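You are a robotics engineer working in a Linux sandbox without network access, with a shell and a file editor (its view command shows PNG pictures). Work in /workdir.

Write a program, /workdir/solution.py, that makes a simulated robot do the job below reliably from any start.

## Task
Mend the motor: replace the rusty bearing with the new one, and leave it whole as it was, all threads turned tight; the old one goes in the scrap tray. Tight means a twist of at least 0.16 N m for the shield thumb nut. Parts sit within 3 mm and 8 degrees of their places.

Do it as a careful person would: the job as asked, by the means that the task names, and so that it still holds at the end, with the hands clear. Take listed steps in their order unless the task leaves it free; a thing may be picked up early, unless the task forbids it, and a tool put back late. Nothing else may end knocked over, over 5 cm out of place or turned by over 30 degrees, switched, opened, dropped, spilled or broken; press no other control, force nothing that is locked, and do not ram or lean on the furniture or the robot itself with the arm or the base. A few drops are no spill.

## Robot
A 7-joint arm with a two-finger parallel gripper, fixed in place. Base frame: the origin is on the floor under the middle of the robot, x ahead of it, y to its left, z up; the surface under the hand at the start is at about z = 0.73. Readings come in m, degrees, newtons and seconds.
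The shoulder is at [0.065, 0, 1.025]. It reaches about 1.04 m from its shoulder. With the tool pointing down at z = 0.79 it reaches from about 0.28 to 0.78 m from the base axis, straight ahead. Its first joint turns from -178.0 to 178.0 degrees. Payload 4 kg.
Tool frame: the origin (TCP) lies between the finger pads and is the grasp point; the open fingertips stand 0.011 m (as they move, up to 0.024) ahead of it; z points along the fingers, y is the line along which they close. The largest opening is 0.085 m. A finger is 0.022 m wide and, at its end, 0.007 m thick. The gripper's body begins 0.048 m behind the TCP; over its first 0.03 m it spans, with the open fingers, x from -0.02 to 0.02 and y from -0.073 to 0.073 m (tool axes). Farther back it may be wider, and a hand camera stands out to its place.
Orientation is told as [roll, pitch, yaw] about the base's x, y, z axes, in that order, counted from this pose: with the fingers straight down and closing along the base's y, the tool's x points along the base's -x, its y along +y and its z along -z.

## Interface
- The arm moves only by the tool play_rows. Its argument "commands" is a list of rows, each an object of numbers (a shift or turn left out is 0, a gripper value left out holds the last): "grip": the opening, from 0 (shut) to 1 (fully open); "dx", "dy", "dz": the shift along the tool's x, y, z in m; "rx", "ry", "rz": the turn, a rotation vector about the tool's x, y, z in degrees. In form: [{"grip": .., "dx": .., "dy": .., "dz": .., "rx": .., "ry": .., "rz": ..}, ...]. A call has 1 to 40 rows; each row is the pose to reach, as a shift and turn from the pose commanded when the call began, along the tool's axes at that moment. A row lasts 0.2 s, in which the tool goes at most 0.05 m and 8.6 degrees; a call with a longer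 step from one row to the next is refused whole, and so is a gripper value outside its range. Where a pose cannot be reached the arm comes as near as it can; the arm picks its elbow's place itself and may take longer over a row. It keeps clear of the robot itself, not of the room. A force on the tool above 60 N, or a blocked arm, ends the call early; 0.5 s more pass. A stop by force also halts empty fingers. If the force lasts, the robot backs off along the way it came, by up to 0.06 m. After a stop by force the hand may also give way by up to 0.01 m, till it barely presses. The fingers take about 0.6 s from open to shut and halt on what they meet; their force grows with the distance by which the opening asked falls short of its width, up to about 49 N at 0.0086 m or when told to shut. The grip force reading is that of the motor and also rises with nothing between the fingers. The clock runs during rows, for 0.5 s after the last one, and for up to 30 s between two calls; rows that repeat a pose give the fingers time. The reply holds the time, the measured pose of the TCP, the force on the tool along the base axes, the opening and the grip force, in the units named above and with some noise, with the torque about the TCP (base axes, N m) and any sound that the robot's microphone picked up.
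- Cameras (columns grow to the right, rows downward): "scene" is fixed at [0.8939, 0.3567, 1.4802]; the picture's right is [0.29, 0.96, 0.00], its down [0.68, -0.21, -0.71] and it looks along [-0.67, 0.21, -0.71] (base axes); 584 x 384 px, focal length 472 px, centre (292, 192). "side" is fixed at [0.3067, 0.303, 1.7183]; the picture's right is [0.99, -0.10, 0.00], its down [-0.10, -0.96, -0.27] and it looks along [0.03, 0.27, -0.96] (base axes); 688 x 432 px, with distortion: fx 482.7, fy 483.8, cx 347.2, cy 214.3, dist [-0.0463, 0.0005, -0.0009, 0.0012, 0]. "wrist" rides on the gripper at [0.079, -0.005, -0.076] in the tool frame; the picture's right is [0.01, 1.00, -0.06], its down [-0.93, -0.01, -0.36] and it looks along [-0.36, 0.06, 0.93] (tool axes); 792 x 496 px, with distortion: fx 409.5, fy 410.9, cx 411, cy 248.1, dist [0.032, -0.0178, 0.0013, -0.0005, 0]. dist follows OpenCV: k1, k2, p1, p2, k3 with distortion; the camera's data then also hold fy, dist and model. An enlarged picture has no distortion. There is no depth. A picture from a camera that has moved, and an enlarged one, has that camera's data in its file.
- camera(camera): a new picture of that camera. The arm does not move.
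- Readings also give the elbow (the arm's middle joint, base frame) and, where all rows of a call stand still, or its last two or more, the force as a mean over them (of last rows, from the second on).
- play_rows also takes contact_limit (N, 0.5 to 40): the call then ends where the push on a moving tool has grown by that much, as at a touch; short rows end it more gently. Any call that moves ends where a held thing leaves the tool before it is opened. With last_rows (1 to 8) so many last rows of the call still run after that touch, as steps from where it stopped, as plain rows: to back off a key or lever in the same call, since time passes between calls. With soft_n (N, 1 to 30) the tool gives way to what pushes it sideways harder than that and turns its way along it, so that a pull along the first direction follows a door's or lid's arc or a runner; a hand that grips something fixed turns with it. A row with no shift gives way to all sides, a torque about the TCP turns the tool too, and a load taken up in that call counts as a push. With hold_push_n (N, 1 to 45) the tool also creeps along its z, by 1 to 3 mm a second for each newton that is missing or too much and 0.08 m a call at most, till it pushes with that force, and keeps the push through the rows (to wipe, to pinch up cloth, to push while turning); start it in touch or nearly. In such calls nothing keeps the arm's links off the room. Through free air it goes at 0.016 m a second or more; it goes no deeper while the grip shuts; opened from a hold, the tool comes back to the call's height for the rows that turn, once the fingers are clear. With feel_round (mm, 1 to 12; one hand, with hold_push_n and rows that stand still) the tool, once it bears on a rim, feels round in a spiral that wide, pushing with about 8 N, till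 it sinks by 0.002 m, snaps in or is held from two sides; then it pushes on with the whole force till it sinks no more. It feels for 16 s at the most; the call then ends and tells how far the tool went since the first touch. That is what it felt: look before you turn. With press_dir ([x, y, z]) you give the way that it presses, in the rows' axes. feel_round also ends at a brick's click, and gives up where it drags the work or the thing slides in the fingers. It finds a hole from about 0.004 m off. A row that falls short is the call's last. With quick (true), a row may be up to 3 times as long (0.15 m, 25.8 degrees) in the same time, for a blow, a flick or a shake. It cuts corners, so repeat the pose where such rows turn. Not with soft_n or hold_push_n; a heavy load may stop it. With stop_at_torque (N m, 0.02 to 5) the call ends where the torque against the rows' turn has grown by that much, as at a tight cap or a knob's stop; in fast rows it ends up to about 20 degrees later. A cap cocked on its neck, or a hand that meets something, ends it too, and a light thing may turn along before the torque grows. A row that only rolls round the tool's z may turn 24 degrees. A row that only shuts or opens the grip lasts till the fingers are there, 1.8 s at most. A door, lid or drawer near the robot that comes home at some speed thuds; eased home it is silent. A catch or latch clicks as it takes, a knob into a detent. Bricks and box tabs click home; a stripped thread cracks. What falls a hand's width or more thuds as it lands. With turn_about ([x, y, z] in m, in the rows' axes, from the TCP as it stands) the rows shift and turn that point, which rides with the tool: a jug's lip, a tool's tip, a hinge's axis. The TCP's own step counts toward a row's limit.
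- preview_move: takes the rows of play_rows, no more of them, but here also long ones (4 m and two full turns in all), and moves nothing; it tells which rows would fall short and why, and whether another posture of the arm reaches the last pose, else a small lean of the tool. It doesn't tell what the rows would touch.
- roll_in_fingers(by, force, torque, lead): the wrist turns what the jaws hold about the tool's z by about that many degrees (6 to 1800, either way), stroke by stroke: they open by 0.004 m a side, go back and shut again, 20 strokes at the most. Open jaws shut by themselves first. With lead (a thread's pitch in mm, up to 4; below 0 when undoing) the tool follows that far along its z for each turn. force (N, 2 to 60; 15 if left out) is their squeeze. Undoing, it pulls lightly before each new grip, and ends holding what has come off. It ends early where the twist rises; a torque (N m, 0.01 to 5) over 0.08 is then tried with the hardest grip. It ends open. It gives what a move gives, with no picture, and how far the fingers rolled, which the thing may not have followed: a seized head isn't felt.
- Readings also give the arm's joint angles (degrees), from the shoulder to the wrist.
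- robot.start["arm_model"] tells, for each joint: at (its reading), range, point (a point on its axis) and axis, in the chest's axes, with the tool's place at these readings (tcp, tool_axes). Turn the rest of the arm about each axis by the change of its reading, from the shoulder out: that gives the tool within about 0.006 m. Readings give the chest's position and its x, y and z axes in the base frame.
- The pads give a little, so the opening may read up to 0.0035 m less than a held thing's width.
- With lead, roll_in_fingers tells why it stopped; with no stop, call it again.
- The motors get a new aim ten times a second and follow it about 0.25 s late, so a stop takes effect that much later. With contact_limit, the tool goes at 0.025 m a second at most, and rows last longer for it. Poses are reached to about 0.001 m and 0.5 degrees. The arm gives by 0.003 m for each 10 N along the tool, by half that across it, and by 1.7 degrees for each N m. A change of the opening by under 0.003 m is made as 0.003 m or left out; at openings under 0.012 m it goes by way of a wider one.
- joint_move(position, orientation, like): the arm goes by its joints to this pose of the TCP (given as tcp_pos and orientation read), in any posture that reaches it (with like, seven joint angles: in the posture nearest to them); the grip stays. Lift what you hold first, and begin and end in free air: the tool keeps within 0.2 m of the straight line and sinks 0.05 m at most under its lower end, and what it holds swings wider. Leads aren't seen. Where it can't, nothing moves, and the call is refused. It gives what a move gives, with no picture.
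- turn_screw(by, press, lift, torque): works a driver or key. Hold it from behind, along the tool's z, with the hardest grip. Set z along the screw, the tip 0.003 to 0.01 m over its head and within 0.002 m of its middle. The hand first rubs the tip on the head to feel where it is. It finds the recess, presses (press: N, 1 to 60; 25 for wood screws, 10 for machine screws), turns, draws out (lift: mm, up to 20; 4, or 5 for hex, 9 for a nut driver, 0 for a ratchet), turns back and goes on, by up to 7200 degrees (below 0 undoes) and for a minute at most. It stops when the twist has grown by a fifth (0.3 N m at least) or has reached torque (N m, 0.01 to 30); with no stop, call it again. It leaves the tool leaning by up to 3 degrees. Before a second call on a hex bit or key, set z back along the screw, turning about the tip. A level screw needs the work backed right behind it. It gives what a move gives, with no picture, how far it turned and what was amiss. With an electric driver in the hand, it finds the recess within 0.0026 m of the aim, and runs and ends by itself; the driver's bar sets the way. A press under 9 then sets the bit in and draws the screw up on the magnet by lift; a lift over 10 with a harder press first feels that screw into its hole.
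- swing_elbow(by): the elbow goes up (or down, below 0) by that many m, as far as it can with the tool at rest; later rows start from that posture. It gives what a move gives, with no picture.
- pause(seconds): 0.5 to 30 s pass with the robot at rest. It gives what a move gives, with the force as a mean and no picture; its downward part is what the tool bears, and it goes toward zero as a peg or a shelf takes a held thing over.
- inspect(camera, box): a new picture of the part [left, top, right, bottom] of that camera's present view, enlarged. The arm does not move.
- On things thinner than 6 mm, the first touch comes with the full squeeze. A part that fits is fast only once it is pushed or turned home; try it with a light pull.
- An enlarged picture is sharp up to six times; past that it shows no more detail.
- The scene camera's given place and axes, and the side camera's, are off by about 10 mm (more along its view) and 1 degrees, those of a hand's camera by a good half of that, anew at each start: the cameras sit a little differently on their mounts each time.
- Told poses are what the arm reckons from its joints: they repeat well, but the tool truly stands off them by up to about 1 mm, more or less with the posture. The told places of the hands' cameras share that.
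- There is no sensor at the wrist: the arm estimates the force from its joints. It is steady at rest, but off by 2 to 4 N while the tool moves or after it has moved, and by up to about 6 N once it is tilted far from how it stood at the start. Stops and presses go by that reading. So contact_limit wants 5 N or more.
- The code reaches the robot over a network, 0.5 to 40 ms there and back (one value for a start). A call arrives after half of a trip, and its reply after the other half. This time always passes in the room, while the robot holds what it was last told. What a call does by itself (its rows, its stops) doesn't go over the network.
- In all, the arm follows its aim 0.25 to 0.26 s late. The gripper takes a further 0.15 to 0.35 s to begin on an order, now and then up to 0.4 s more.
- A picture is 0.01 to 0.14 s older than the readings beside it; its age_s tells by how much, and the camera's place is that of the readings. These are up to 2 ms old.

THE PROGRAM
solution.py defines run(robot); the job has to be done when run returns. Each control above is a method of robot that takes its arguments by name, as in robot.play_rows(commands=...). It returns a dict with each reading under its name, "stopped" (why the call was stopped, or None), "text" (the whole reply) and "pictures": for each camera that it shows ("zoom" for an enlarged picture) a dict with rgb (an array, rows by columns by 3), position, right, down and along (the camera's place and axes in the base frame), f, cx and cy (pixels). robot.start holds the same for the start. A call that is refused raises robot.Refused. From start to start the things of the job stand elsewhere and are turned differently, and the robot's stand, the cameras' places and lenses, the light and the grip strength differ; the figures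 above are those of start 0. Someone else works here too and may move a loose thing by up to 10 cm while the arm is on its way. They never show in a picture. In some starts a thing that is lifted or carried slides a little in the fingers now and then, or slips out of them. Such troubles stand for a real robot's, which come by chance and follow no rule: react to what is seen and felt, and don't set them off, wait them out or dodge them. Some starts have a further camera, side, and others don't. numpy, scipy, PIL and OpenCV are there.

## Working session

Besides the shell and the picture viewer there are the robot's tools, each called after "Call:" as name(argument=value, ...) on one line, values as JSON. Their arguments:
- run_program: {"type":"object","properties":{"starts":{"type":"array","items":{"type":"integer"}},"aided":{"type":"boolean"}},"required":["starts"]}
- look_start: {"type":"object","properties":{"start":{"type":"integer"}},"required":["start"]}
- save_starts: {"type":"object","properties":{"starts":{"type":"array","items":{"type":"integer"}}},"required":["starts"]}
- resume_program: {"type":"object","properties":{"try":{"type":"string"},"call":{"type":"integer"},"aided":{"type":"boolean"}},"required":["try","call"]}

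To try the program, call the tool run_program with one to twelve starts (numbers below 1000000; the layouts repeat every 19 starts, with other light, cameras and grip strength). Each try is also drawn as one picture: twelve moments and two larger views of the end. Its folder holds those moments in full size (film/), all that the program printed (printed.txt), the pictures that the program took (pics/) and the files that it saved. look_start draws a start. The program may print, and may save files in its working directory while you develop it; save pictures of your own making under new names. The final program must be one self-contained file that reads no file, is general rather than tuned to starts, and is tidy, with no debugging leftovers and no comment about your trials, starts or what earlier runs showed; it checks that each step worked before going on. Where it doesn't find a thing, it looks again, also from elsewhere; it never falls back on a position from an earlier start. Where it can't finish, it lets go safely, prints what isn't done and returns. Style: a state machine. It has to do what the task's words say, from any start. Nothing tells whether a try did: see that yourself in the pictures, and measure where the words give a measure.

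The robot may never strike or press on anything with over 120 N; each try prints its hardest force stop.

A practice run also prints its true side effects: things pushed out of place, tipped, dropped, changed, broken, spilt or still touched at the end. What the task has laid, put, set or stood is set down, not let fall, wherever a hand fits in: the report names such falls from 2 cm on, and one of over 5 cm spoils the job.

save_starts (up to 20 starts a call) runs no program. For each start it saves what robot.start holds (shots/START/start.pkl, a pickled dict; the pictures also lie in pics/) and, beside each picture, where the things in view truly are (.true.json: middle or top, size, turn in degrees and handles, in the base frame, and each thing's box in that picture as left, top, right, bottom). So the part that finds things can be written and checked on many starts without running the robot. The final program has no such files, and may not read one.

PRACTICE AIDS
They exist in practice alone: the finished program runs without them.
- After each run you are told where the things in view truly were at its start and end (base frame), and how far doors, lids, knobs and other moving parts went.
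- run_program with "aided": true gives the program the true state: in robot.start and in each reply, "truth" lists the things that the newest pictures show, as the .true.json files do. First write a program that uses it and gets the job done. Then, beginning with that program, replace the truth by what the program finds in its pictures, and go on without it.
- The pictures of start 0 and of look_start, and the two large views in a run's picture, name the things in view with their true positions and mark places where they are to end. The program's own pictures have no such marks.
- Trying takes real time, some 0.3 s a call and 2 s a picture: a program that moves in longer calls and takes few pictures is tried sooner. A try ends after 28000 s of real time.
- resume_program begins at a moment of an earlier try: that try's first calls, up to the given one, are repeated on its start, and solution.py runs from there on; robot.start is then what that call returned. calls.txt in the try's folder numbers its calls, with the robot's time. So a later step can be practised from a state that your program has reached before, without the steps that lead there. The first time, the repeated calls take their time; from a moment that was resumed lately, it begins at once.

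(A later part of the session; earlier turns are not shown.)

```bash
cd /workdir && cat src/a_vision.py && cat src/z_debug.py
```

```text
"""Replaces the rusty bearing of a fan motor with the new one.

The job is a state machine (class Repair). Parts are found by fitting their outlines to the
wrist camera's pictures; heights and seats are confirmed by touch.
"""
import math
from collections import Counter
from contextlib import suppress
from dataclasses import dataclass, replace
from enum import Enum, auto
from operator import itemgetter

import cv2
import numpy as np
from scipy import fft, ndimage, optimize
from scipy.spatial.transform import Rotation

MM = 0.001
UP = np.array([0.0, 0.0, 1.0])


# ---------------------------------------------------------------- geometry

def spin(degrees):
    """Rotation matrix about z."""
    return Rotation.from_euler("z", degrees, degrees=True).as_matrix()


def turn(vector):
    """Rotation matrix of a rotation vector in radians."""
    return Rotation.from_rotvec(vector).as_matrix()


def wrap(degrees, period=360.0):
    return (degrees + period / 2) % period - period / 2


def apart(a, b):
    """Level distance between points."""
    return np.linalg.norm((a - b)[..., :2], axis=-1)


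def at_height(point, z):
    return np.array([point[0], point[1], z])


@dataclass(frozen=True, eq=False)
class Pose:
    """The middle of a thing's foot, its heading (degrees), scale and tilt (radians)."""
    at: np.ndarray
    yaw: float = 0.0
    size: float = 1.0
    tilt: tuple = (0.0, 0.0)

    def axes(self):
        return turn([*self.tilt, 0]) @ spin(self.yaw)

    def upright(self):
        return self.axes()[2, 2] > 0.65

    def point(self, local_mm):
        return self.at + np.asarray(local_mm) * MM * self.size @ self.axes().T


# ---------------------------------------------------------------- outlines
# An outline is an array of edge samples, each a point (mm) and a tangent.

def ring(radius, z, x=0.0, start=0.0, end=360.0):
    """A level circle or arc."""
    count = int(np.clip(radius * 4, 24, 72) * (end - start) / 360)
    a = np.radians(np.linspace(start, end, count, endpoint=False))
    c, s = np.cos(a), np.sin(a)
    return np.c_[x + radius * c, radius * s, z + 0 * a, -s, c, 0 * a]


def chain(*corners, gap=4.0):
    """Straight lines through the corners."""
    samples = []
    for a, b in zip(np.array(corners[:-1], float), np.array(corners[1:], float)):
        length = np.linalg.norm(b - a)
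        count = max(1, round(length / gap))
        samples += [np.r_[a + (b - a) * (i + 0.5) / count, (b - a) / length] for i in range(count)]
    return np.array(samples)


def joined(*outlines):
    return np.vstack(outlines)


def moved(edges, shift=(0, 0, 0), yaw=0.0):
    r = spin(yaw)
    return np.c_[edges[:, :3] @ r.T + shift, edges[:, 3:] @ r.T]


def repeated(edges, times, first=0.0):
    """Copies spread evenly round the z axis."""
    return joined(*(moved(edges, yaw=first + 360 * i / times) for i in range(times)))


@dataclass(frozen=True, eq=False)
class Shape:
    """A kind of part at scale 1, in mm from the middle of its foot."""
    face: np.ndarray    # the nearly level outline that it is searched by
    detail: np.ndarray  # further edges, for the exact fit
    period: float       # turn after which it looks the same; 0 if round
    radius: float
    height: float
    seat: float         # height of its foot on the motor
    perch: float        # the same before it is pressed or screwed home
    waist: float        # diameter where it is gripped
    tips: float         # height of the fingertips in that grip
    straddle: float     # opening at which the fingertips stand on its top
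    # Only of a part that can land any way up:
    barrels: tuple = ()  # radius, low and high of each of its cylinders
    leans: tuple = ()    # the angles at which it can lie
    underside: np.ndarray = None


NOTHING = np.zeros((0, 6))
BLADE = chain((16.6, -11.2, 13.2), (31, -22.9, 13.3), (52.9, -43.9, 13.1), (62.7, -40.9, 15.1),
              (72.1, -33.1, 16.6), (78, -20, 18.8), (80.4, 0, 21.8), (78.1, 19.3, 24.5),
              (72.3, 33, 26.6), (62.9, 41, 28.4), (53, 44, 29.9), (31.5, 23.6, 29.9),
              (16.5, 11.3, 29.8))
SLOT = chain((28, 1.9, 5.1), (41.9, 1.9, 5.1), (41.9, -1.9, 5.1), (28, -1.9, 5.1), (28, 1.9, 5.1))
EAR = joined(ring(10.35, 5.1, 60, -110, 110), chain((46, 9, 5.1), (54, 9, 5.1), gap=2),
             chain((46, -9, 5.1), (54, -9, 5.1), gap=2))

CAP = Shape(ring(10, 15), NOTHING,
            period=0, radius=11, height=15, seat=115, perch=117, waist=22, tips=2, straddle=13.2,
            barrels=((11, 0.4, 10), (11, 11.3, 14)), leans=(90,),
            underside=joined(ring(7, 0), ring(6, 1)))
FAN = Shape(repeated(BLADE, 3, 90), ring(18.5, 44),
            period=120, radius=81, height=44, seat=70, perch=70, waist=38, tips=32.5, straddle=20)
NUT = Shape(joined(ring(10, 16), ring(3.25, 16)), NOTHING,
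            period=0, radius=11, height=16, seat=61, perch=68, waist=22, tips=3, straddle=13.2,
            barrels=((7.5, 0.6, 6), (11.1, 6.8, 15.2)), leans=(59, 90),
            underside=joined(ring(6.7, 0), ring(3.9, 0)))
SHIELD = Shape(joined(ring(47.1, 5.1), repeated(SLOT, 12, 15), repeated(EAR, 2)),
               joined(ring(21.4, 20), ring(9.5, 20)),
               period=180, radius=71, height=20, seat=56, perch=56, waist=43, tips=7.5, straddle=23)
BEARING = Shape(joined(*(ring(r, 10) for r in (15.5, 12.95, 8.45, 5.9))), NOTHING,
                period=0, radius=16, height=10, seat=60, perch=121, waist=32, tips=1.2, straddle=19.3)

MOTOR_HEIGHT, MOTOR_RADIUS, SHAFT_TOP, STUD_TOP, STUD_X = 130, 95, 124, 75, 60
PLATE = repeated(chain((79.9, -61.75, 5), (79.9, 61.75, 5), (-79.9, 61.75, 5), gap=6), 2)
HOUSING = joined(ring(47, 56), ring(43.2, 56), repeated(ring(6.1, 56, STUD_X), 2))
STUDS = repeated(ring(2.1, STUD_TOP, STUD_X), 2)
SHAFT = ring(4.5, SHAFT_TOP)


# ---------------------------------------------------------------- vision

MOUNT_ERROR = np.array([0.006, 0.006, 0.015, 0.01, 0.01, 0.01])  # likely size, m and radians


def sample(image, pixels):
    grid = np.clip(pixels, -1e4, 1e4).astype(np.float32)
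    return cv2.remap(image, grid, None, cv2.INTER_LINEAR, borderMode=cv2.BORDER_REPLICATE)


def slopes(image):
    return [cv2.Sobel(image, cv2.CV_32F, *way, scale=0.125) for way in ((1, 0), (0, 1))]


def tint(colours):
    """The shares of red, green and blue, which shade leaves alone."""
    return (colours + 3) / (colours + 3).sum(-1, keepdims=True)


class View:
    """One picture with its camera's place, corrected by the error of the camera's mount."""

    def __init__(self, picture, error=np.zeros(6)):
        self.rgb = np.asarray(picture["rgb"], np.float32)
        self.size = np.array(self.rgb.shape[1::-1])
        self.focal = np.array([picture["f"], picture.get("fy", picture["f"])])
        self.centre = np.array([picture["cx"], picture["cy"]]) - 0.5
        self.dist = picture.get("dist", np.zeros(5))
        self.told_at = np.array(picture["position"], float)
        told = np.array([picture[k] for k in ("right", "down", "along")], float).T
        self.told_axes = Rotation.from_matrix(told).as_matrix()
        self.slopes = slopes(cv2.GaussianBlur(self.rgb, (0, 0), 1.0))
        self.correct(error)

    def correct(self, error):
        self.error = error
        self.at = self.told_at + self.told_axes @ error[:3]
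        self.axes = self.told_axes @ turn(error[3:])

    def project(self, points):
        local = (points - self.at) @ self.axes
        depth = np.maximum(local[..., 2], 1e-3)
        x, y = local[..., 0] / depth, local[..., 1] / depth
        k1, k2, p1, p2, k3 = self.dist
        r2 = np.minimum(x * x + y * y, 2.5)
        gain = 1 + r2 * (k1 + r2 * (k2 + r2 * k3))
        bent = np.stack([x * gain + 2 * p1 * x * y + p2 * (r2 + 2 * x * x),
                         y * gain + p1 * (r2 + 2 * y * y) + 2 * p2 * x * y], -1)
        return bent * self.focal + self.centre

    def pixels_per_m(self, point):
        return self.focal[0] / max((point - self.at) @ self.axes[:, 2], 0.02)

    def inside(self, pixels):
        return np.all((pixels > 2) & (pixels < self.size - 3), -1)

    def onto_level(self, points, z):
        """Where the lines of sight through the points meet the height z."""
        rays = points - self.at
        return self.at + rays * (z - self.at[2]) / rays[..., 2:]

    def from_above(self, middle, half, cell):
        """The picture laid onto the level plane through middle: colours, validity, places."""
        steps = np.arange(-round(half / cell), round(half / cell) + 1) * cell
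        x, y = np.meshgrid(steps, steps)
        places = np.stack([x, y, 0 * x], -1) + middle
        pixels = self.project(places)
        blur = max(0.5, 0.4 * cell * self.pixels_per_m(middle))
        return sample(cv2.GaussianBlur(self.rgb, (0, 0), blur), pixels), self.inside(pixels), places

    def contrast(self, pixels, normals):
        """Strength of edges that run square to the normals, at pixels of shape (n, m, 2)."""
        gx, gy = (sample(g, pixels) for g in self.slopes)
        nx, ny = normals[:, None, :1], normals[:, None, 1:]
        across = ((gx * nx + gy * ny) ** 2).sum(-1)
        along = ((gy * nx - gx * ny) ** 2).sum(-1)
        return np.sqrt(across) * (across > 6 * along) * self.inside(pixels)

    def snap(self, edges, pose, reach):
        """The samples with an edge of the picture within reach: points, that edge, its normal."""
        pixels = self.project(pose.point(edges[:, :3]))
        along = self.project(pose.point(edges[:, :3] + 0.1 * edges[:, 3:])) - pixels
        along /= np.linalg.norm(along, axis=1, keepdims=True) + 1e-12
        normals = np.c_[-along[:, 1], along[:, 0]]
        span = max(2.0, reach * self.pixels_per_m(pose.point(edges[:, :3].mean(0))))
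        shifts = np.linspace(-span, span, 2 * math.ceil(span * 1.5) + 1)
        profile = self.contrast(pixels[:, None] + shifts[None, :, None] * normals[:, None], normals)
        left, mid, right = profile[:, :-2], profile[:, 1:-1], profile[:, 2:]
        peaks = mid * ((mid >= left) & (mid > right) & (left > 0) & (right > 0) & (mid > 2.5))
        best = (np.sqrt(peaks) * np.exp(-(shifts[1:-1] / span) ** 2)).argmax(1)
        rows = np.arange(len(best))
        a, b, c = left[rows, best], mid[rows, best], right[rows, best]
        shift = shifts[best + 1] + (shifts[1] - shifts[0]) * (a - c) / (2 * (a - 2 * b + c) - 1e-9)
        found = peaks[rows, best] > 0
        return edges[found, :3], (pixels + shift[:, None] * normals)[found], normals[found]

    def support(self, edges, pose):
        """The share of an outline that the picture shows at this pose."""
        return len(self.snap(edges, pose, 0.5 * MM)[0]) / len(edges)


def summits(scores, places, radius, taken, spacing):
    """The six best cells of a map within radius of its middle, outside the circles in taken."""
    scores = np.where(apart(places, places.mean((0, 1))) < radius, scores, -np.inf)
    for at, r in taken:
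        scores[apart(places, at) < r] = -np.inf
    for _ in range(6):
        peak = np.unravel_index(scores.argmax(), scores.shape)
        if np.isfinite(scores[peak]):
            yield peak
        scores[apart(places, places[peak]) < spacing] = -np.inf


def search(view, face, guess, radius, period, sizes, taken):
    """The likeliest poses of an outline within radius of the guess and tilted like it, best first."""
    span = np.linalg.norm(face[:, :2], axis=1).max() * MM * guess.size
    cell = max(span / 35, 0.8 * MM)
    centre = face[:, 2].mean() * UP
    middle, points = guess.point(centre), face[:, :3] - centre
    colours, valid, places = view.from_above(middle, radius + span * max(sizes), cell)
    gx, gy = slopes(colours)
    field = ((gx + 1j * gy) ** 2).sum(-1)
    field = ndimage.gaussian_filter(field / (np.abs(field) + 60) * valid, 0.8)
    shape = [fft.next_fast_len(len(field))] * 2
    spectrum = fft.fft2(field, shape)
    yaws = guess.yaw + (np.arange(-period / 2, period / 2, 4.0) if period else np.zeros(1))
    trials = [(yaw, size) for yaw in yaws for size in sizes]
    best, which = np.full(field.shape, -1.0), np.zeros(field.shape, int)
    for index, (yaw, size) in enumerate(trials):
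        trial = Pose(middle, yaw, guess.size * size, guess.tilt)
        flat = view.onto_level(trial.point(points), middle[2])
        along = (view.onto_level(trial.point(points + face[:, 3:]), middle[2]) - flat) @ [1, 1j, 0]
        cells = np.round((flat - middle) / cell).astype(int)
        stamp = np.zeros(shape, np.complex64)
        np.add.at(stamp, (cells[:, 1], cells[:, 0]), -(along / np.abs(along)) ** 2)
        score = fft.ifft2(spectrum * fft.fft2(stamp).conj()).real[:len(field), :len(field)]
        which[score > best] = index
        best = np.maximum(best, score)
    poses = []
    for peak in summits(best, places, radius, taken, 0.4 * span):
        yaw, size = trials[which[peak]]
        poses.append(Pose(places[peak] - (middle - guess.at) * size, yaw, guess.size * size, guess.tilt))
    return poses


def fit(views, edges, pose, reach, xy=0.01, z=0.0, yaw=0.0, size=0.0, tilt=0.0, mount=False):
    """Moves a pose till its outline lies on the pictures' edges, looking first within reach.

    The named values say how far each quantity may plausibly change. With mount, the error of
    the camera's mount is solved too, and left in the views.
    """
    spread = np.r_[xy, xy, z, yaw, size, tilt, tilt, MOUNT_ERROR * mount]
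    free, error = np.flatnonzero(spread), views[0].error
    scales = [view.pixels_per_m(pose.point(edges[:, :3].mean(0))) for view in views]

    def apply(values):
        d = np.zeros(len(spread))
        d[free] = values * spread[free]
        for view in views if mount else ():
            view.correct(error + d[7:])
        return Pose(pose.at + d[:3], pose.yaw + d[3], pose.size + d[4], tuple(pose.tilt + d[5:7]))

    def misfit(values, pairs):
        trial = apply(values)
        return np.concatenate([((view.project(trial.point(points)) - pixels) * normals).sum(1) / k
                               for view, k, (points, pixels, normals) in zip(views, scales, pairs)])

    values, unit = np.zeros(len(free)), np.eye(len(free))
    for within in np.geomspace(reach, 0.6 * MM, 8):
        pairs = [view.snap(edges, apply(values), within) for view in views]
        for _ in range(3):
            gaps = misfit(values, pairs)
            rates = np.array([(misfit(values + 1e-3 * e, pairs) - gaps) / 1e-3 for e in unit])
            weighted = rates / (4 * ((within / 4) ** 2 + gaps ** 2))
            values = values - np.linalg.solve(weighted @ rates.T + unit, weighted @ gaps + values)
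    return apply(values)


def recognise(view, shape, guess, radius, taken=(), sizes=(1.0,), **freedom):
    """The pose of a part within radius of the guess, or None; taken lists circles to pass over."""
    def refined(pose):
        return fit([view], shape.face, pose, 3 * MM, yaw=5 * bool(shape.period), **freedom)

    def merit(pose):
        hidden = any(apart(pose.at, at) < r for at, r in taken)
        return 0 if hidden else view.support(shape.face, pose)

    best = refined(guess)
    if merit(best) < 0.75:
        poses = search(view, shape.face, guess, radius, shape.period, sizes, taken)
        best = max([best, *map(refined, poses)], key=merit)
    return best if merit(best) > 0.5 else None


def recognise_askew(view, shape, guess, radius, taken):
    """Like recognise, for a part that may lean on something."""
    edges = joined(shape.face, shape.detail)

    def refined(pose):
        for reach in (shape.radius / 10 + 1.5, 2.5):
            pose = fit([view], edges, pose, reach * MM, z=0.02, yaw=8 * bool(shape.period), tilt=0.2)
        hidden = any(apart(pose.at, at) < r for at, r in taken) or abs(pose.at[2] - guess.at[2]) > shape.radius
        return 0 if hidden else view.support(edges, pose) - 0.1 * math.hypot(*pose.tilt), pose

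    matches = [(0.6, None)]
    for index, lean in enumerate(np.radians([0, 16, 32, 48])):
        for heading in np.linspace(0, 360, 6 * index or 1, endpoint=False):
            leaning = replace(guess, at=guess.at + shape.radius * MM * lean ** 2 * UP,
                              tilt=tuple(spin(heading)[:2, 0] * lean))
            matches += map(refined, search(view, edges, leaning, radius, shape.period, (1,), taken)[:1])
    return max(matches, key=itemgetter(0))[1]


def outline_from(view, shape, pose):
    """The edges of a part made of barrels that show toward the camera."""
    eye = (view.at - pose.point([0, 0, shape.height / 2])) @ pose.axes()
    flanks = joined(*(chain((0, r, low), (0, r, high), gap=1) for r, low, high in shape.barrels))
    rims = [ring(r, z) for r, *ends in shape.barrels for z in ends]
    edges = joined(repeated(flanks, 2, math.degrees(math.atan2(eye[1], eye[0]))), *rims)
    x, y, z = (edges[:, None, :3] + np.arange(1, 20)[:, None] * eye / np.linalg.norm(eye)).T
    hidden = np.any([(np.hypot(x, y) < r - 0.2) & (low < z) & (z < high)
                     for r, low, high in shape.barrels], axis=(0, 1))
    facing = eye[2] / np.linalg.norm(eye)
    return joined(edges[~hidden], shape.face if facing > 0.15 else shape.underside if facing < -0.15 else NOTHING)


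def attitude(view, shape, guess):
    """Which way up a part made of barrels lies near the guess: (support, pose)."""
    middle = np.array([0, 0, shape.height / 2])

    def match(tilt):
        pose = Pose(guess.point(middle), 0, guess.size, tuple(tilt))
        pose = replace(pose, at=pose.point(-middle))
        edges = outline_from(view, shape, pose)
        pose = search(view, edges, pose, 0.014, 0, (1,), ())[0]
        pose = fit([view], edges, pose, 1.5 * MM, z=0.004, tilt=0.15 * (abs(pose.axes()[2, 2]) < 0.9))
        return view.support(edges, pose), pose

    lying = [spin(heading)[:2, 0] * math.radians(lean) for heading in range(0, 360, 15) for lean in shape.leans]
    return max(map(match, [(0, 0), (math.pi, 0), *lying]), key=itemgetter(0))


def is_warm(view, pose):
    """Whether the small part at this pose has the colour of brass or rust."""
    red, _, blue = tint(sample(view.rgb, view.project(pose.point(ring(10.7, 10)[None, :, :3])))).T
    return np.percentile(red - blue, 80) > 0.07


def find_lumps(view, middle, radius, taken):
    """Places where edges close round something of a nut's size that stands alone, likeliest first."""
    def mean(image, weights):
        return cv2.filter2D(image, -1, weights / np.count_nonzero(weights))

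    colours, valid, places = view.from_above(middle, radius + 0.03, MM)
    gx, gy = slopes(np.log(colours + 15))
    field = ((gx + 1j * gy) ** 2).sum(-1)
    field *= valid / (abs(field) + 0.025 ** 2)
    offsets = np.arange(-26, 27) + 1j * np.arange(-26, 27)[:, None] + (1 + 2j) * 1e-3
    distance, sectors = abs(offsets), []
    for way in np.exp(1j * np.arange(6) * math.pi / 3):
        sector = (7 < distance) & (distance < 14.5) & (abs(np.angle(offsets / way)) < math.pi / 5)
        outward = sector * (offsets / distance) ** 2
        sectors.append(mean(field.real, outward.real) + mean(field.imag, outward.imag)
                       + mean(abs(field), sector) / 2)
    scores = np.sort(sectors, 0)[:3].mean(0) - mean(abs(field), (18 < distance) & (distance < 26))
    return [places[peak] for peak in summits(scores - ~valid, places, radius, taken, 0.02)]


def find_tray(view, middle):
    """The pose of the red tray whose rim lies level with middle, x along its long side, or None."""
    cell = 1.5 * MM
    colours, valid, places = view.from_above(middle, 0.25, cell)
    shares = tint(colours)
    red = (shares[..., 0] > 0.43) & (shares[..., 1] - shares[..., 2] < 0.1) & valid
    red = ndimage.binary_opening(ndimage.binary_fill_holes(ndimage.binary_closing(red)), iterations=8)
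    border = ~ndimage.binary_erosion(valid, iterations=2)
    labels, count = ndimage.label(red)
    trays = []
    for blob in (labels == label for label in range(1, count + 1)):
        centre, sides, yaw = cv2.minAreaRect(places[blob][:, :2].astype(np.float32))
        solid = blob.sum() * cell ** 2 > 0.88 * sides[0] * sides[1] and not border[blob].any()
        if solid and 0.055 < min(sides) < 0.105 and 0.075 < max(sides) < 0.14:
            trays.append(Pose(np.array([*centre, middle[2]]), yaw + 90 * (sides[1] > sides[0])))
    return min(trays, key=lambda tray: apart(tray.at, middle), default=None)


def triangulate(sightings, motor):
    """A first motor pose and camera mount from (view, pose of the fan in it) pairs."""
    points = FAN.face[:, :3]
    pixels = [view.project(replace(fan, yaw=motor.yaw + wrap(fan.yaw - motor.yaw, FAN.period)).point(points))
              for view, fan in sightings]
    spread = np.r_[0.02, 0.02, 0.01, 5, 0.1, MOUNT_ERROR]

    def apply(values):
        d = values * spread
        for view, _ in sightings:
            view.correct(d[5:])
        return Pose(motor.at + d[:3], motor.yaw + d[3], 1 + d[4])

    def misfit(values):
        places = apply(values).point(points + [0, 0, FAN.seat])
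        gaps = [view.project(places) - seen for (view, _), seen in zip(sightings, pixels)]
        return np.r_[np.ravel(gaps) / 20, values]

    return apply(optimize.least_squares(misfit, np.zeros(len(spread))).x)


# ======== development hooks (not part of the final file)
import pickle, time, traceback
_L = open("log.txt", "w"); _REC = []; _T0 = time.time(); _S = {"n": 0, "t": 0, "truth": None, "pics": 0}
def log(*a):
    print(f"{_S['n']:4d} {_S['t']:6.1f} p{_S['pics']:<3d}", *a, file=_L, flush=True)
def f1(v, k=1000): return ",".join(f"{x*k:.1f}" for x in np.ravel(v))
def fp(p): return None if p is None else f"({f1(p.at)}|{p.yaw:.1f}|{p.size:.4f}|{f1(p.tilt,57.3)})"
class _Rob:
    def __init__(s, r): s.r = r; s.start = r.start; s.Refused = r.Refused; _S["truth"] = r.start.get("truth"); _REC.append(("start", {}, _strip(r.start)))
    def __getattr__(s, name):
        def call(**k):
            try: rep = getattr(s.r, name)(**k)
            except s.Refused as e: _REC.append((name, k, str(e))); log("REFUSED", name, e); raise
            _S["n"] += 1; _S["t"] = rep.get("t", _S["t"]); _S["truth"] = rep.get("truth") or _S["truth"]
            _S["pics"] += len(rep.get("pictures") or ())
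            _REC.append((name, k, _strip(rep)))
            if name not in ("camera", "inspect"):
                log("    .", name[:5], len(k.get("commands", ())), f1(rep["tcp_pos"]), "o", f1(rep["orientation"], 1), "F", f1(rep["contact_force"], 1), "w", f1(rep["gripper_width"]), rep["grip_force"], "j3 %.0f" % rep["joint angles"][2], (rep["stopped"] or "")[:45], rep.get("heard", ""), rep.get("fingers rolled", ""))
            return rep
        return call
def _strip(rep):
    return {**rep, "pictures": {n: {k: v for k, v in p.items() if k != "rgb"} for n, p in (rep.get("pictures") or {}).items()}}
_NAMES = {"cap": "shaft cap", "fan": "motor fan", "shield": "motor end shield", "first nut": "shield thumb nut", "second nut": "shield thumb nut"}
def _tr(name): return [(f1(t.get("centre", t.get("top"))), t["yaw"], t.get("tilt")) for t in _S["truth"] or () if t["name"] == _NAMES.get(name, name)]
def _hook(name, after):
    plain = getattr(Repair, name)
    def f(self, *a, **k):
        if name.upper() in State.__members__: log("STATE", name, self.part.name if self.part else "", int(time.time() - _T0))
        try: out = plain(self, *a, **k)
        except Setback as e: log("SETBACK", name, e); raise
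        text = after(self, out, *a)
        if text is not None: log(" ", name, text)
        if STOP(self, name): raise KeyboardInterrupt
        return out
    setattr(Repair, name, f)
def _tl(ax): return f1(Rotation.from_matrix(ax @ np.diag([1., -1, -1])).as_rotvec(degrees=True), 1)
_AFTER = dict(
    find_motor=lambda s, o: fp(s.motor),
    calibrate=lambda s, o: f"{fp(s.motor)} err {f1(s.arm.camera_error)} twist {s.fan.twist:.1f} true {[(t['centre'], t['yaw'], t['size'][0] / .16, t['foot_top_z']) for t in _S['truth'] or () if t['name'] == 'fan motor']}",
    survey=lambda s, o: f"tray {fp(s.tray)} new {fp(s.new.pose)} spots {[f1(((p.spot - s.motor.at) @ s.motor.axes())[:2]) for p in s.stack[1:] if p.spot is not None]}",
    locate_motor=lambda s, o, *a: f"{fp(s.motor)} {_tr('fan motor')}",
    locate_tray=lambda s, o: f"{fp(s.tray)} {_tr('motor scrap')}",
    locate=lambda s, o, p, *a: f"{fp(p.pose)} {_tr(p.name)}",
    spot_fallen=lambda s, o, *a: f"{fp(o)} {_tr(s.part.name)}",
    examine=lambda s, o, p: None if o else f"rejected {fp(p.pose)} {_tr(p.name)}",
    measure_hold=lambda s, o: f"foot {f1(s.hold.foot)} {'SLID' if o else ''} true {s.hold.true} {_tr(s.part.name)}",
    feel_for=lambda s, o, p: f"{o * 1000:.2f}")
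for _n in {*_AFTER, *(n.lower() for n in State.__members__ if n != "END")}: _hook(_n, _AFTER.get(_n, lambda *a: None))
def run(robot):
    global JOB
    try:
        JOB = Repair(_Rob(robot)); JOB.run()
    except KeyboardInterrupt: print("stopped by hook")
    except Exception: print(traceback.format_exc()[-900:])
    finally:
        pickle.dump(_REC, open("rec.pkl", "wb")); print("sim", _S["t"], "real", int(time.time() - _T0), "calls", _S["n"], "pics", _S["pics"])
```

```bash
cd /workdir && tail -32 runs/029_start115/log.txt | cut -c1-200; python3 - <<'E'
import pickle
r=pickle.load(open('runs/029_start115/rec.pkl','rb'))
for n,k,rep in r[-13:]:
    if isinstance(rep,dict):
        print(n, len(k.get('commands',())), rep.get('joint angles'), rep['text'][-260:].replace('\n',' | ') if 'reach' in rep['text'] else '')
E
```

```text
 289  522.4 p64      . swing 0 6.0,679.7,933.4 o 0.0,-0.1,-31.9 F 1.7,-1.5,1.6 w 55.9 0.0 j3 2   
 290  523.2 p64      . joint 0 6.0,679.7,933.4 o 0.0,-0.1,-31.9 F 1.7,-1.5,1.6 w 55.9 0.0 j3 2   
 291  526.8 p64      . play_ 3 5.8,679.8,855.2 o 0.0,-0.1,-31.9 F 1.4,-1.6,0.4 w 55.9 0.1 j3 1   
 292  527.8 p64      . pause 0 5.8,679.9,855.5 o 0.1,-0.1,-31.9 F 1.4,-1.6,0.5 w 55.9 0.2 j3 1   
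 294  527.8 p66    locate (16.4,672.5,783.4|21.5|1.0254|-22.5,-35.3) [('11.0,676.0,791.0', 29.0, 42)]
 295  528.7 p66      . play_ 1 8.6,677.3,855.4 o 0.1,-0.1,-32.4 F 0.0,-1.4,-0.5 w 55.9 0.1 j3 1   
 296  530.8 p66      . play_ 8 8.2,677.7,815.9 o 0.1,-0.1,-32.4 F 0.7,-0.7,-1.1 w 55.9 0.0 j3 1   
 297  532.4 p66      . play_ 1 8.3,677.7,816.1 o 0.1,-0.1,-32.4 F 1.0,-0.4,-1.1 w 44.4 32.6 j3 1   
 298  533.9 p66      . play_ 5 9.1,676.9,941.4 o 0.0,-0.1,-32.4 F 1.0,-0.8,-0.6 w 44.4 32.4 j3 0   
 298  533.9 p66  STATE park shield 785
 299  536.5 p66      . play_ 9 -70.6,667.8,941.4 o 0.3,-0.1,-102.4 F 2.8,-1.9,0.4 w 44.4 32.6 j3 8   
 300  538.7 p66      . play_ 8 -139.3,659.5,942.3 o 0.0,0.0,-165.0 F 1.5,-0.7,1.5 w 44.4 33.0 j3 15   
 301  543.8 p66      . play_ 6 -139.1,660.3,883.1 o 0.2,24.4,-165.1 F 1.4,-2.8,-0.5 w 44.4 32.1 j3 -76   
 301  543.8 p66  SETBACK park the move left the arm's reach
 301  543.8 p66  STATE recover shield 799
 302  544.5 p66      . play_ 1 -139.4,660.3,883.6 o 0.2,24.3,-165.0 F 1.3,-2.9,-0.7 w 44.4 32.9 j3 -76   
 303  545.2 p66      . play_ 2 -139.6,659.2,887.9 o 0.2,24.4,-165.0 F 0.3,-2.7,-0.5 w 44.4 33.3 j3 -76   
 303  545.2 p66  SETBACK recover the move left the arm's reach
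 303  545.2 p66  STATE recover shield 801
 304  546.0 p66      . play_ 1 -139.3,659.3,888.1 o 0.2,24.3,-165.0 F 0.3,-1.8,-0.1 w 44.4 32.1 j3 -76   
 305  546.7 p66      . play_ 1 -139.2,659.5,891.7 o 0.2,24.3,-165.0 F 2.0,-0.6,-2.7 w 44.4 32.2 j3 -76   
 305  546.7 p66  SETBACK recover the move left the arm's reach
 305  546.7 p66  STATE recover shield 803
 306  547.4 p66      . play_ 1 -139.1,659.5,891.3 o 0.2,24.3,-165.0 F 2.0,-0.7,-2.6 w 44.4 33.0 j3 -76   
 307  548.1 p66      . play_ 1 -140.1,659.8,895.9 o 0.2,24.3,-165.0 F 2.8,-1.1,-2.1 w 44.4 32.9 j3 -76   
 307  548.1 p66  SETBACK recover the move left the arm's reach
 307  548.1 p66  STATE give_up shield 805
 307  548.1 p66  STATE recover shield 805
 308  548.8 p66      . play_ 1 -139.7,659.9,895.5 o 0.2,24.3,-165.0 F 3.2,-1.3,-1.9 w 44.4 32.9 j3 -76   
 309  549.5 p66      . play_ 1 -139.7,659.9,895.6 o 0.2,24.3,-165.0 F 3.2,-1.3,-1.9 w 44.4 32.5 j3 -76   
 309  549.5 p66  SETBACK recover the move left the arm's reach
 309  549.5 p66  SETBACK give_up the move left the arm's reach
play_rows 1 [94.5, 63.7, 0.6, 42.2, -0.5, 74.2, 53.5] 
play_rows 5 [94.2, 60.3, 0.0, 26.6, 0.1, 93.2, 53.4] 
play_rows 9 [102.7, 60.9, 8.4, 25.0, -7.0, 94.5, -21.6] 
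play_rows 8 [108.9, 63.6, 14.7, 19.2, -13.2, 97.8, -89.1] 
play_rows 6 [108.7, 77.4, -76.0, 21.7, 95.3, 106.4, -110.3]  can: row 4 (row 4: the arm would meet the robot's body; short by 0.008 m and 3.0 degrees) | joints allow a turn about the tool's z of: [60.0, -280.0] | chest position: [0.0002, 0.0002, 1.0246] | chest axes: [[1.0, 0.0001, 0.0], [-0.0001, 1.0, 0.0], [0.0, 0.0, 1.0]]
play_rows 1 [108.7, 77.3, -76.0, 21.7, 95.2, 106.4, -110.3] 
play_rows 2 [108.7, 77.0, -75.9, 21.9, 95.1, 106.7, -110.3] the arm can: row 1 (row 1: the arm would meet the robot's body; short by 0.013 m and 0.0 degrees) | joints allow a turn about the tool's z of: [60.0, -280.0] | chest position: [0.0002, 0.0002, 1.0246] | chest axes: [[1.0, 0.0, 0.0], [0.0, 1.0, 0.0], [0.0, 0.0, 1.0]]
play_rows 1 [108.7, 76.9, -75.9, 21.7, 95.0, 106.7, -110.2] 
play_rows 1 [109.0, 76.7, -75.8, 21.1, 95.0, 106.9, -109.7] the arm can: row 1 (row 1: the arm would meet the robot's body; short by 0.025 m and 0.0 degrees) | joints allow a turn about the tool's z of: [60.0, -280.0] | chest position: [0.0002, 0.0002, 1.0246] | chest axes: [[1.0, 0.0, 0.0], [0.0, 1.0, 0.0], [0.0, 0.0, 1.0]]
play_rows 1 [108.9, 76.7, -75.8, 21.1, 95.0, 106.9, -109.7] 
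play_rows 1 [109.5, 76.5, -75.5, 19.8, 95.0, 107.1, -108.9] the arm can: row 1 (row 1: the arm would meet the robot's body; short by 0.021 m and 0.0 degrees) | joints allow a turn about the tool's z of: [60.0, -280.0] | chest position: [0.0002, 0.0002, 1.0246] | chest axes: [[1.0, 0.0, 0.0], [0.0, 1.0, 0.0], [0.0, 0.0, 1.0]]
play_rows 1 [109.5, 76.5, -75.5, 19.9, 95.0, 107.1, -108.9] 
play_rows 1 [109.5, 76.5, -75.5, 19.9, 95.0, 107.1, -108.9] the arm can: row 1 (row 1: the arm would meet the robot's body; short by 0.021 m and 0.0 degrees) | joints allow a turn about the tool's z of: [60.0, -280.0] | chest position: [0.0002, 0.0002, 1.0246] | chest axes: [[1.0, 0.0, 0.0], [0.0, 1.0, 0.0], [0.0, 0.0, 1.0]]
```

```bash
cd /workdir && cat runs/029_start113/printed.txt | tail; grep -v ' \. ' runs/029_start113/log.txt | grep -A14 'EXP drop' | cut -c1-170 | tail -50; cat dev/exp_drop.py
```

```text
PARK, fan: test drop
DISCARD, rusty bearing: test drop
FETCH, rusty bearing: it is not to be seen
FETCH, rusty bearing: it is not to be seen
FETCH, rusty bearing: it is not to be seen
Not done: the new bearing is not in place; the shield is not in place; the first nut is not in place; the second nut is not in place; the fan is not in place; the cap is not in place; the rusty bearing is not in the tray
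sim 775.5 real 1167 calls 411 pics 97
 116  125.6 p30  EXP drop ('fan', 0) at -188.4,-74.0,170.5
 116  125.6 p30  SETBACK park test drop
 116  125.6 p30  STATE recover fan 155
 118  127.6 p30  STATE choose fan 158
 118  127.6 p30  STATE fetch fan 158
 127  135.8 p33    locate (344.9,-164.7,734.8|-97.1|0.9304|-0.1,-0.2) [('350.0,-166.0,755.0', -97.0, 0)]
 131  142.3 p33  STATE park fan 173
 134  144.7 p34    measure_hold foot 0.5,-0.0,53.4  true True [('353.0,-164.0,815.0', -97.0, 0)]
 140  152.1 p35  STATE choose fan 187
 140  152.1 p35  STATE survey second nut 187
 149  162.5 p37    survey tray (272.9,-625.4,755.8|83.4|1.0000|0.0,0.0) new (288.3,-504.4,738.2|0.0|0.9304|0.0,0.0) spots ['-179.5,87.5', '129.3,-37.1', '128.7,35.4', '-1
 149  162.5 p37  STATE take_off second nut 196
 154  168.8 p39    locate_motor (399.5,-358.7,734.8|-96.8|0.9304|0.0,0.0) [('398.0,-359.0,792.0', -97.0, 0)]
 173  271.4 p41    measure_hold foot 0.0,0.0,26.9  true True [('405.0,-304.0,800.0', -76.0, 0), ('392.0,-414.0,808.0', -102.0, 0)]
 175  273.7 p41  STATE park second nut 429
--
 301  510.2 p64  EXP drop ('rusty bearing', 0) at 279.7,-93.6,220.0
 301  510.2 p64  SETBACK locate_tray test drop
 301  510.2 p64  SETBACK discard test drop
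 301  510.2 p64  STATE recover rusty bearing 826
 303  512.0 p64  STATE choose rusty bearing 828
 303  512.0 p64  STATE fetch rusty bearing 828
 307  514.7 p65    examine rejected (271.9,-591.9,740.0|-96.9|0.9304|1.2,-0.1) [('271.0,-591.0,743.0', -94.0, 0)]
 337  590.9 p75    locate (272.9,-625.6,734.8|-96.9|0.9304|0.0,0.0) [('271.0,-591.0,743.0', -94.0, 0)]
 337  590.9 p75  SETBACK fetch it is not to be seen
 337  590.9 p75  STATE recover rusty bearing 935
 339  597.6 p75  STATE choose rusty bearing 938
 339  597.6 p75  STATE fetch rusty bearing 938
 343  601.7 p76    examine rejected (272.2,-591.6,739.5|-96.9|0.9304|0.5,0.0) [('271.0,-591.0,743.0', -94.0, 0)]
 373  677.9 p86    locate (272.9,-625.6,734.8|-96.9|0.9304|0.0,0.0) [('271.0,-591.0,743.0', -94.0, 0)]
 373  677.9 p86  SETBACK fetch it is not to be seen
_play = Arm.play; _D = {"plan": None, "way": 0}
def _play2(arm, steps, **options):
    J = globals().get("JOB")
    if _D["plan"] is None:
        rng = _D["rng"] = np.random.default_rng(int(np.asarray(arm.robot.start["pictures"]["wrist"]["rgb"]).sum()))
        keys = [("cap", 0), ("cap", 1), ("second nut", 0), ("first nut", 0), ("first nut", 1), ("second nut", 1), ("rusty bearing", 0), ("new bearing", 1), ("fan", 0), ("fan", 1), ("shield", 0), ("shield", 1)]
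        _D["plan"] = {keys[i]: rng.uniform(.05, .4) for i in rng.choice(12, DROPS, replace=False)}; log("EXP plan", _D["plan"])
    if not (J and J.part and J.part.place is Place.HAND and J.hold): _D["way"] = 0; return _play(arm, steps, **options)
    key = (J.part.name, int(J.old.place is Place.TRAY)); last = arm.aim
    for i, (at, axes, _) in enumerate(steps):
        _D["way"] += np.linalg.norm(at - last); last = at
        if key in _D["plan"] and _D["way"] > _D["plan"][key] and not options:
            del _D["plan"][key]; rng = _D["rng"]; _play(arm, steps[:i + 1])
            tip = spin(rng.uniform(0, 360)) @ [rng.uniform(0, .1) if J.part.shape in WIDE else rng.uniform(0, .3), 0, 0]
            if not in_reach(at, turn(tip) @ axes[:, 2]): tip = -tip
            with suppress(Setback): _play(arm, [(at, turn(tip * f) @ axes, None) for f in (.2, .4, .6, .8, 1)])
            with suppress(Setback): _play(arm, [(arm.aim, arm.aim_axes, J.part.shape.waist * J.mm + .004)] * 2)
            with suppress(Setback): _play(arm, [(arm.aim, arm.aim_axes, 0)])
            log("EXP drop", key, "at", f1((at - J.motor.at) @ J.motor.axes()))
            raise Setback("test drop")
    return _play(arm, steps, **options)
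Arm.play = _play2
```

```bash
cd /workdir && python3 - <<'E'
import json,glob
for f in sorted(glob.glob('shots/*/pics/*scene*.true.json')+glob.glob('shots/*/*scene*.true.json'))[:20]:
    d=json.load(open(f))
    d=d if isinstance(d,list) else d.get('things',d)
    print(f.split('/')[1],[(t['name'],t['size']) for t in d if 'scrap' in t['name'] or t['name']=='fan motor'])
E
cat dev/ed.py
```

```text
0 [('motor scrap', [0.098, 0.072]), ('fan motor', [0.154, 0.119, 0.119])]
1 [('motor scrap', [0.097, 0.072])]
10 [('motor scrap', [0.099, 0.074]), ('fan motor', [0.154, 0.119, 0.119])]
11 [('motor scrap', [0.088, 0.073]), ('fan motor', [0.159, 0.123, 0.123])]
12 [('motor scrap', [0.091, 0.074]), ('fan motor', [0.162, 0.126, 0.126])]
13 [('motor scrap', [0.099, 0.078]), ('fan motor', [0.17, 0.132, 0.132])]
14 [('motor scrap', [0.092, 0.073]), ('scrap tray', [0.098, 0.079, 0.023])]
15 [('motor scrap', [0.1, 0.08])]
16 [('motor scrap', [0.093, 0.073])]
17 [('motor scrap', [0.091, 0.08]), ('scrap tray', [0.097, 0.086, 0.023]), ('fan motor', [0.165, 0.128, 0.128])]
18 [('motor scrap', [0.093, 0.078]), ('fan motor', [0.149, 0.115, 0.115]), ('scrap tray', [0.099, 0.084, 0.02])]
19 [('motor scrap', [0.098, 0.072]), ('fan motor', [0.154, 0.119, 0.119])]
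2 [('motor scrap', [0.087, 0.077]), ('fan motor', [0.162, 0.126, 0.126])]
20 [('motor scrap', [0.097, 0.072]), ('scrap tray', [0.104, 0.078, 0.021])]
21 [('motor scrap', [0.087, 0.077]), ('fan motor', [0.162, 0.126, 0.126])]
22 [('motor scrap', [0.093, 0.074])]
23 [('motor scrap', [0.093, 0.071]), ('scrap tray', [0.099, 0.076, 0.023]), ('fan motor', [0.164, 0.127, 0.127])]
24 [('motor scrap', [0.092, 0.074]), ('fan motor', [0.157, 0.122, 0.122]), ('scrap tray', [0.098, 0.08, 0.022])]
25 [('motor scrap', [0.097, 0.069]), ('fan motor', [0.162, 0.126, 0.126])]
26 [('motor scrap', [0.088, 0.074]), ('fan motor', [0.155, 0.12, 0.12])]
def edit(f,*pairs):
    f='/workdir/src/'+f; s=open(f).read()
    for p in pairs:
        if len(p)==2:
            assert s.count(p[0])==1,(s.count(p[0]),p[0]); s=s.replace(*p)
        else:
            assert s.count(p[0])==1,(s.count(p[0]),p[0]); i=s.index(p[0]); j=s.index(p[1],i+1); s=s[:i]+p[2]+s[j:]
    open(f,'w').write(s)
```

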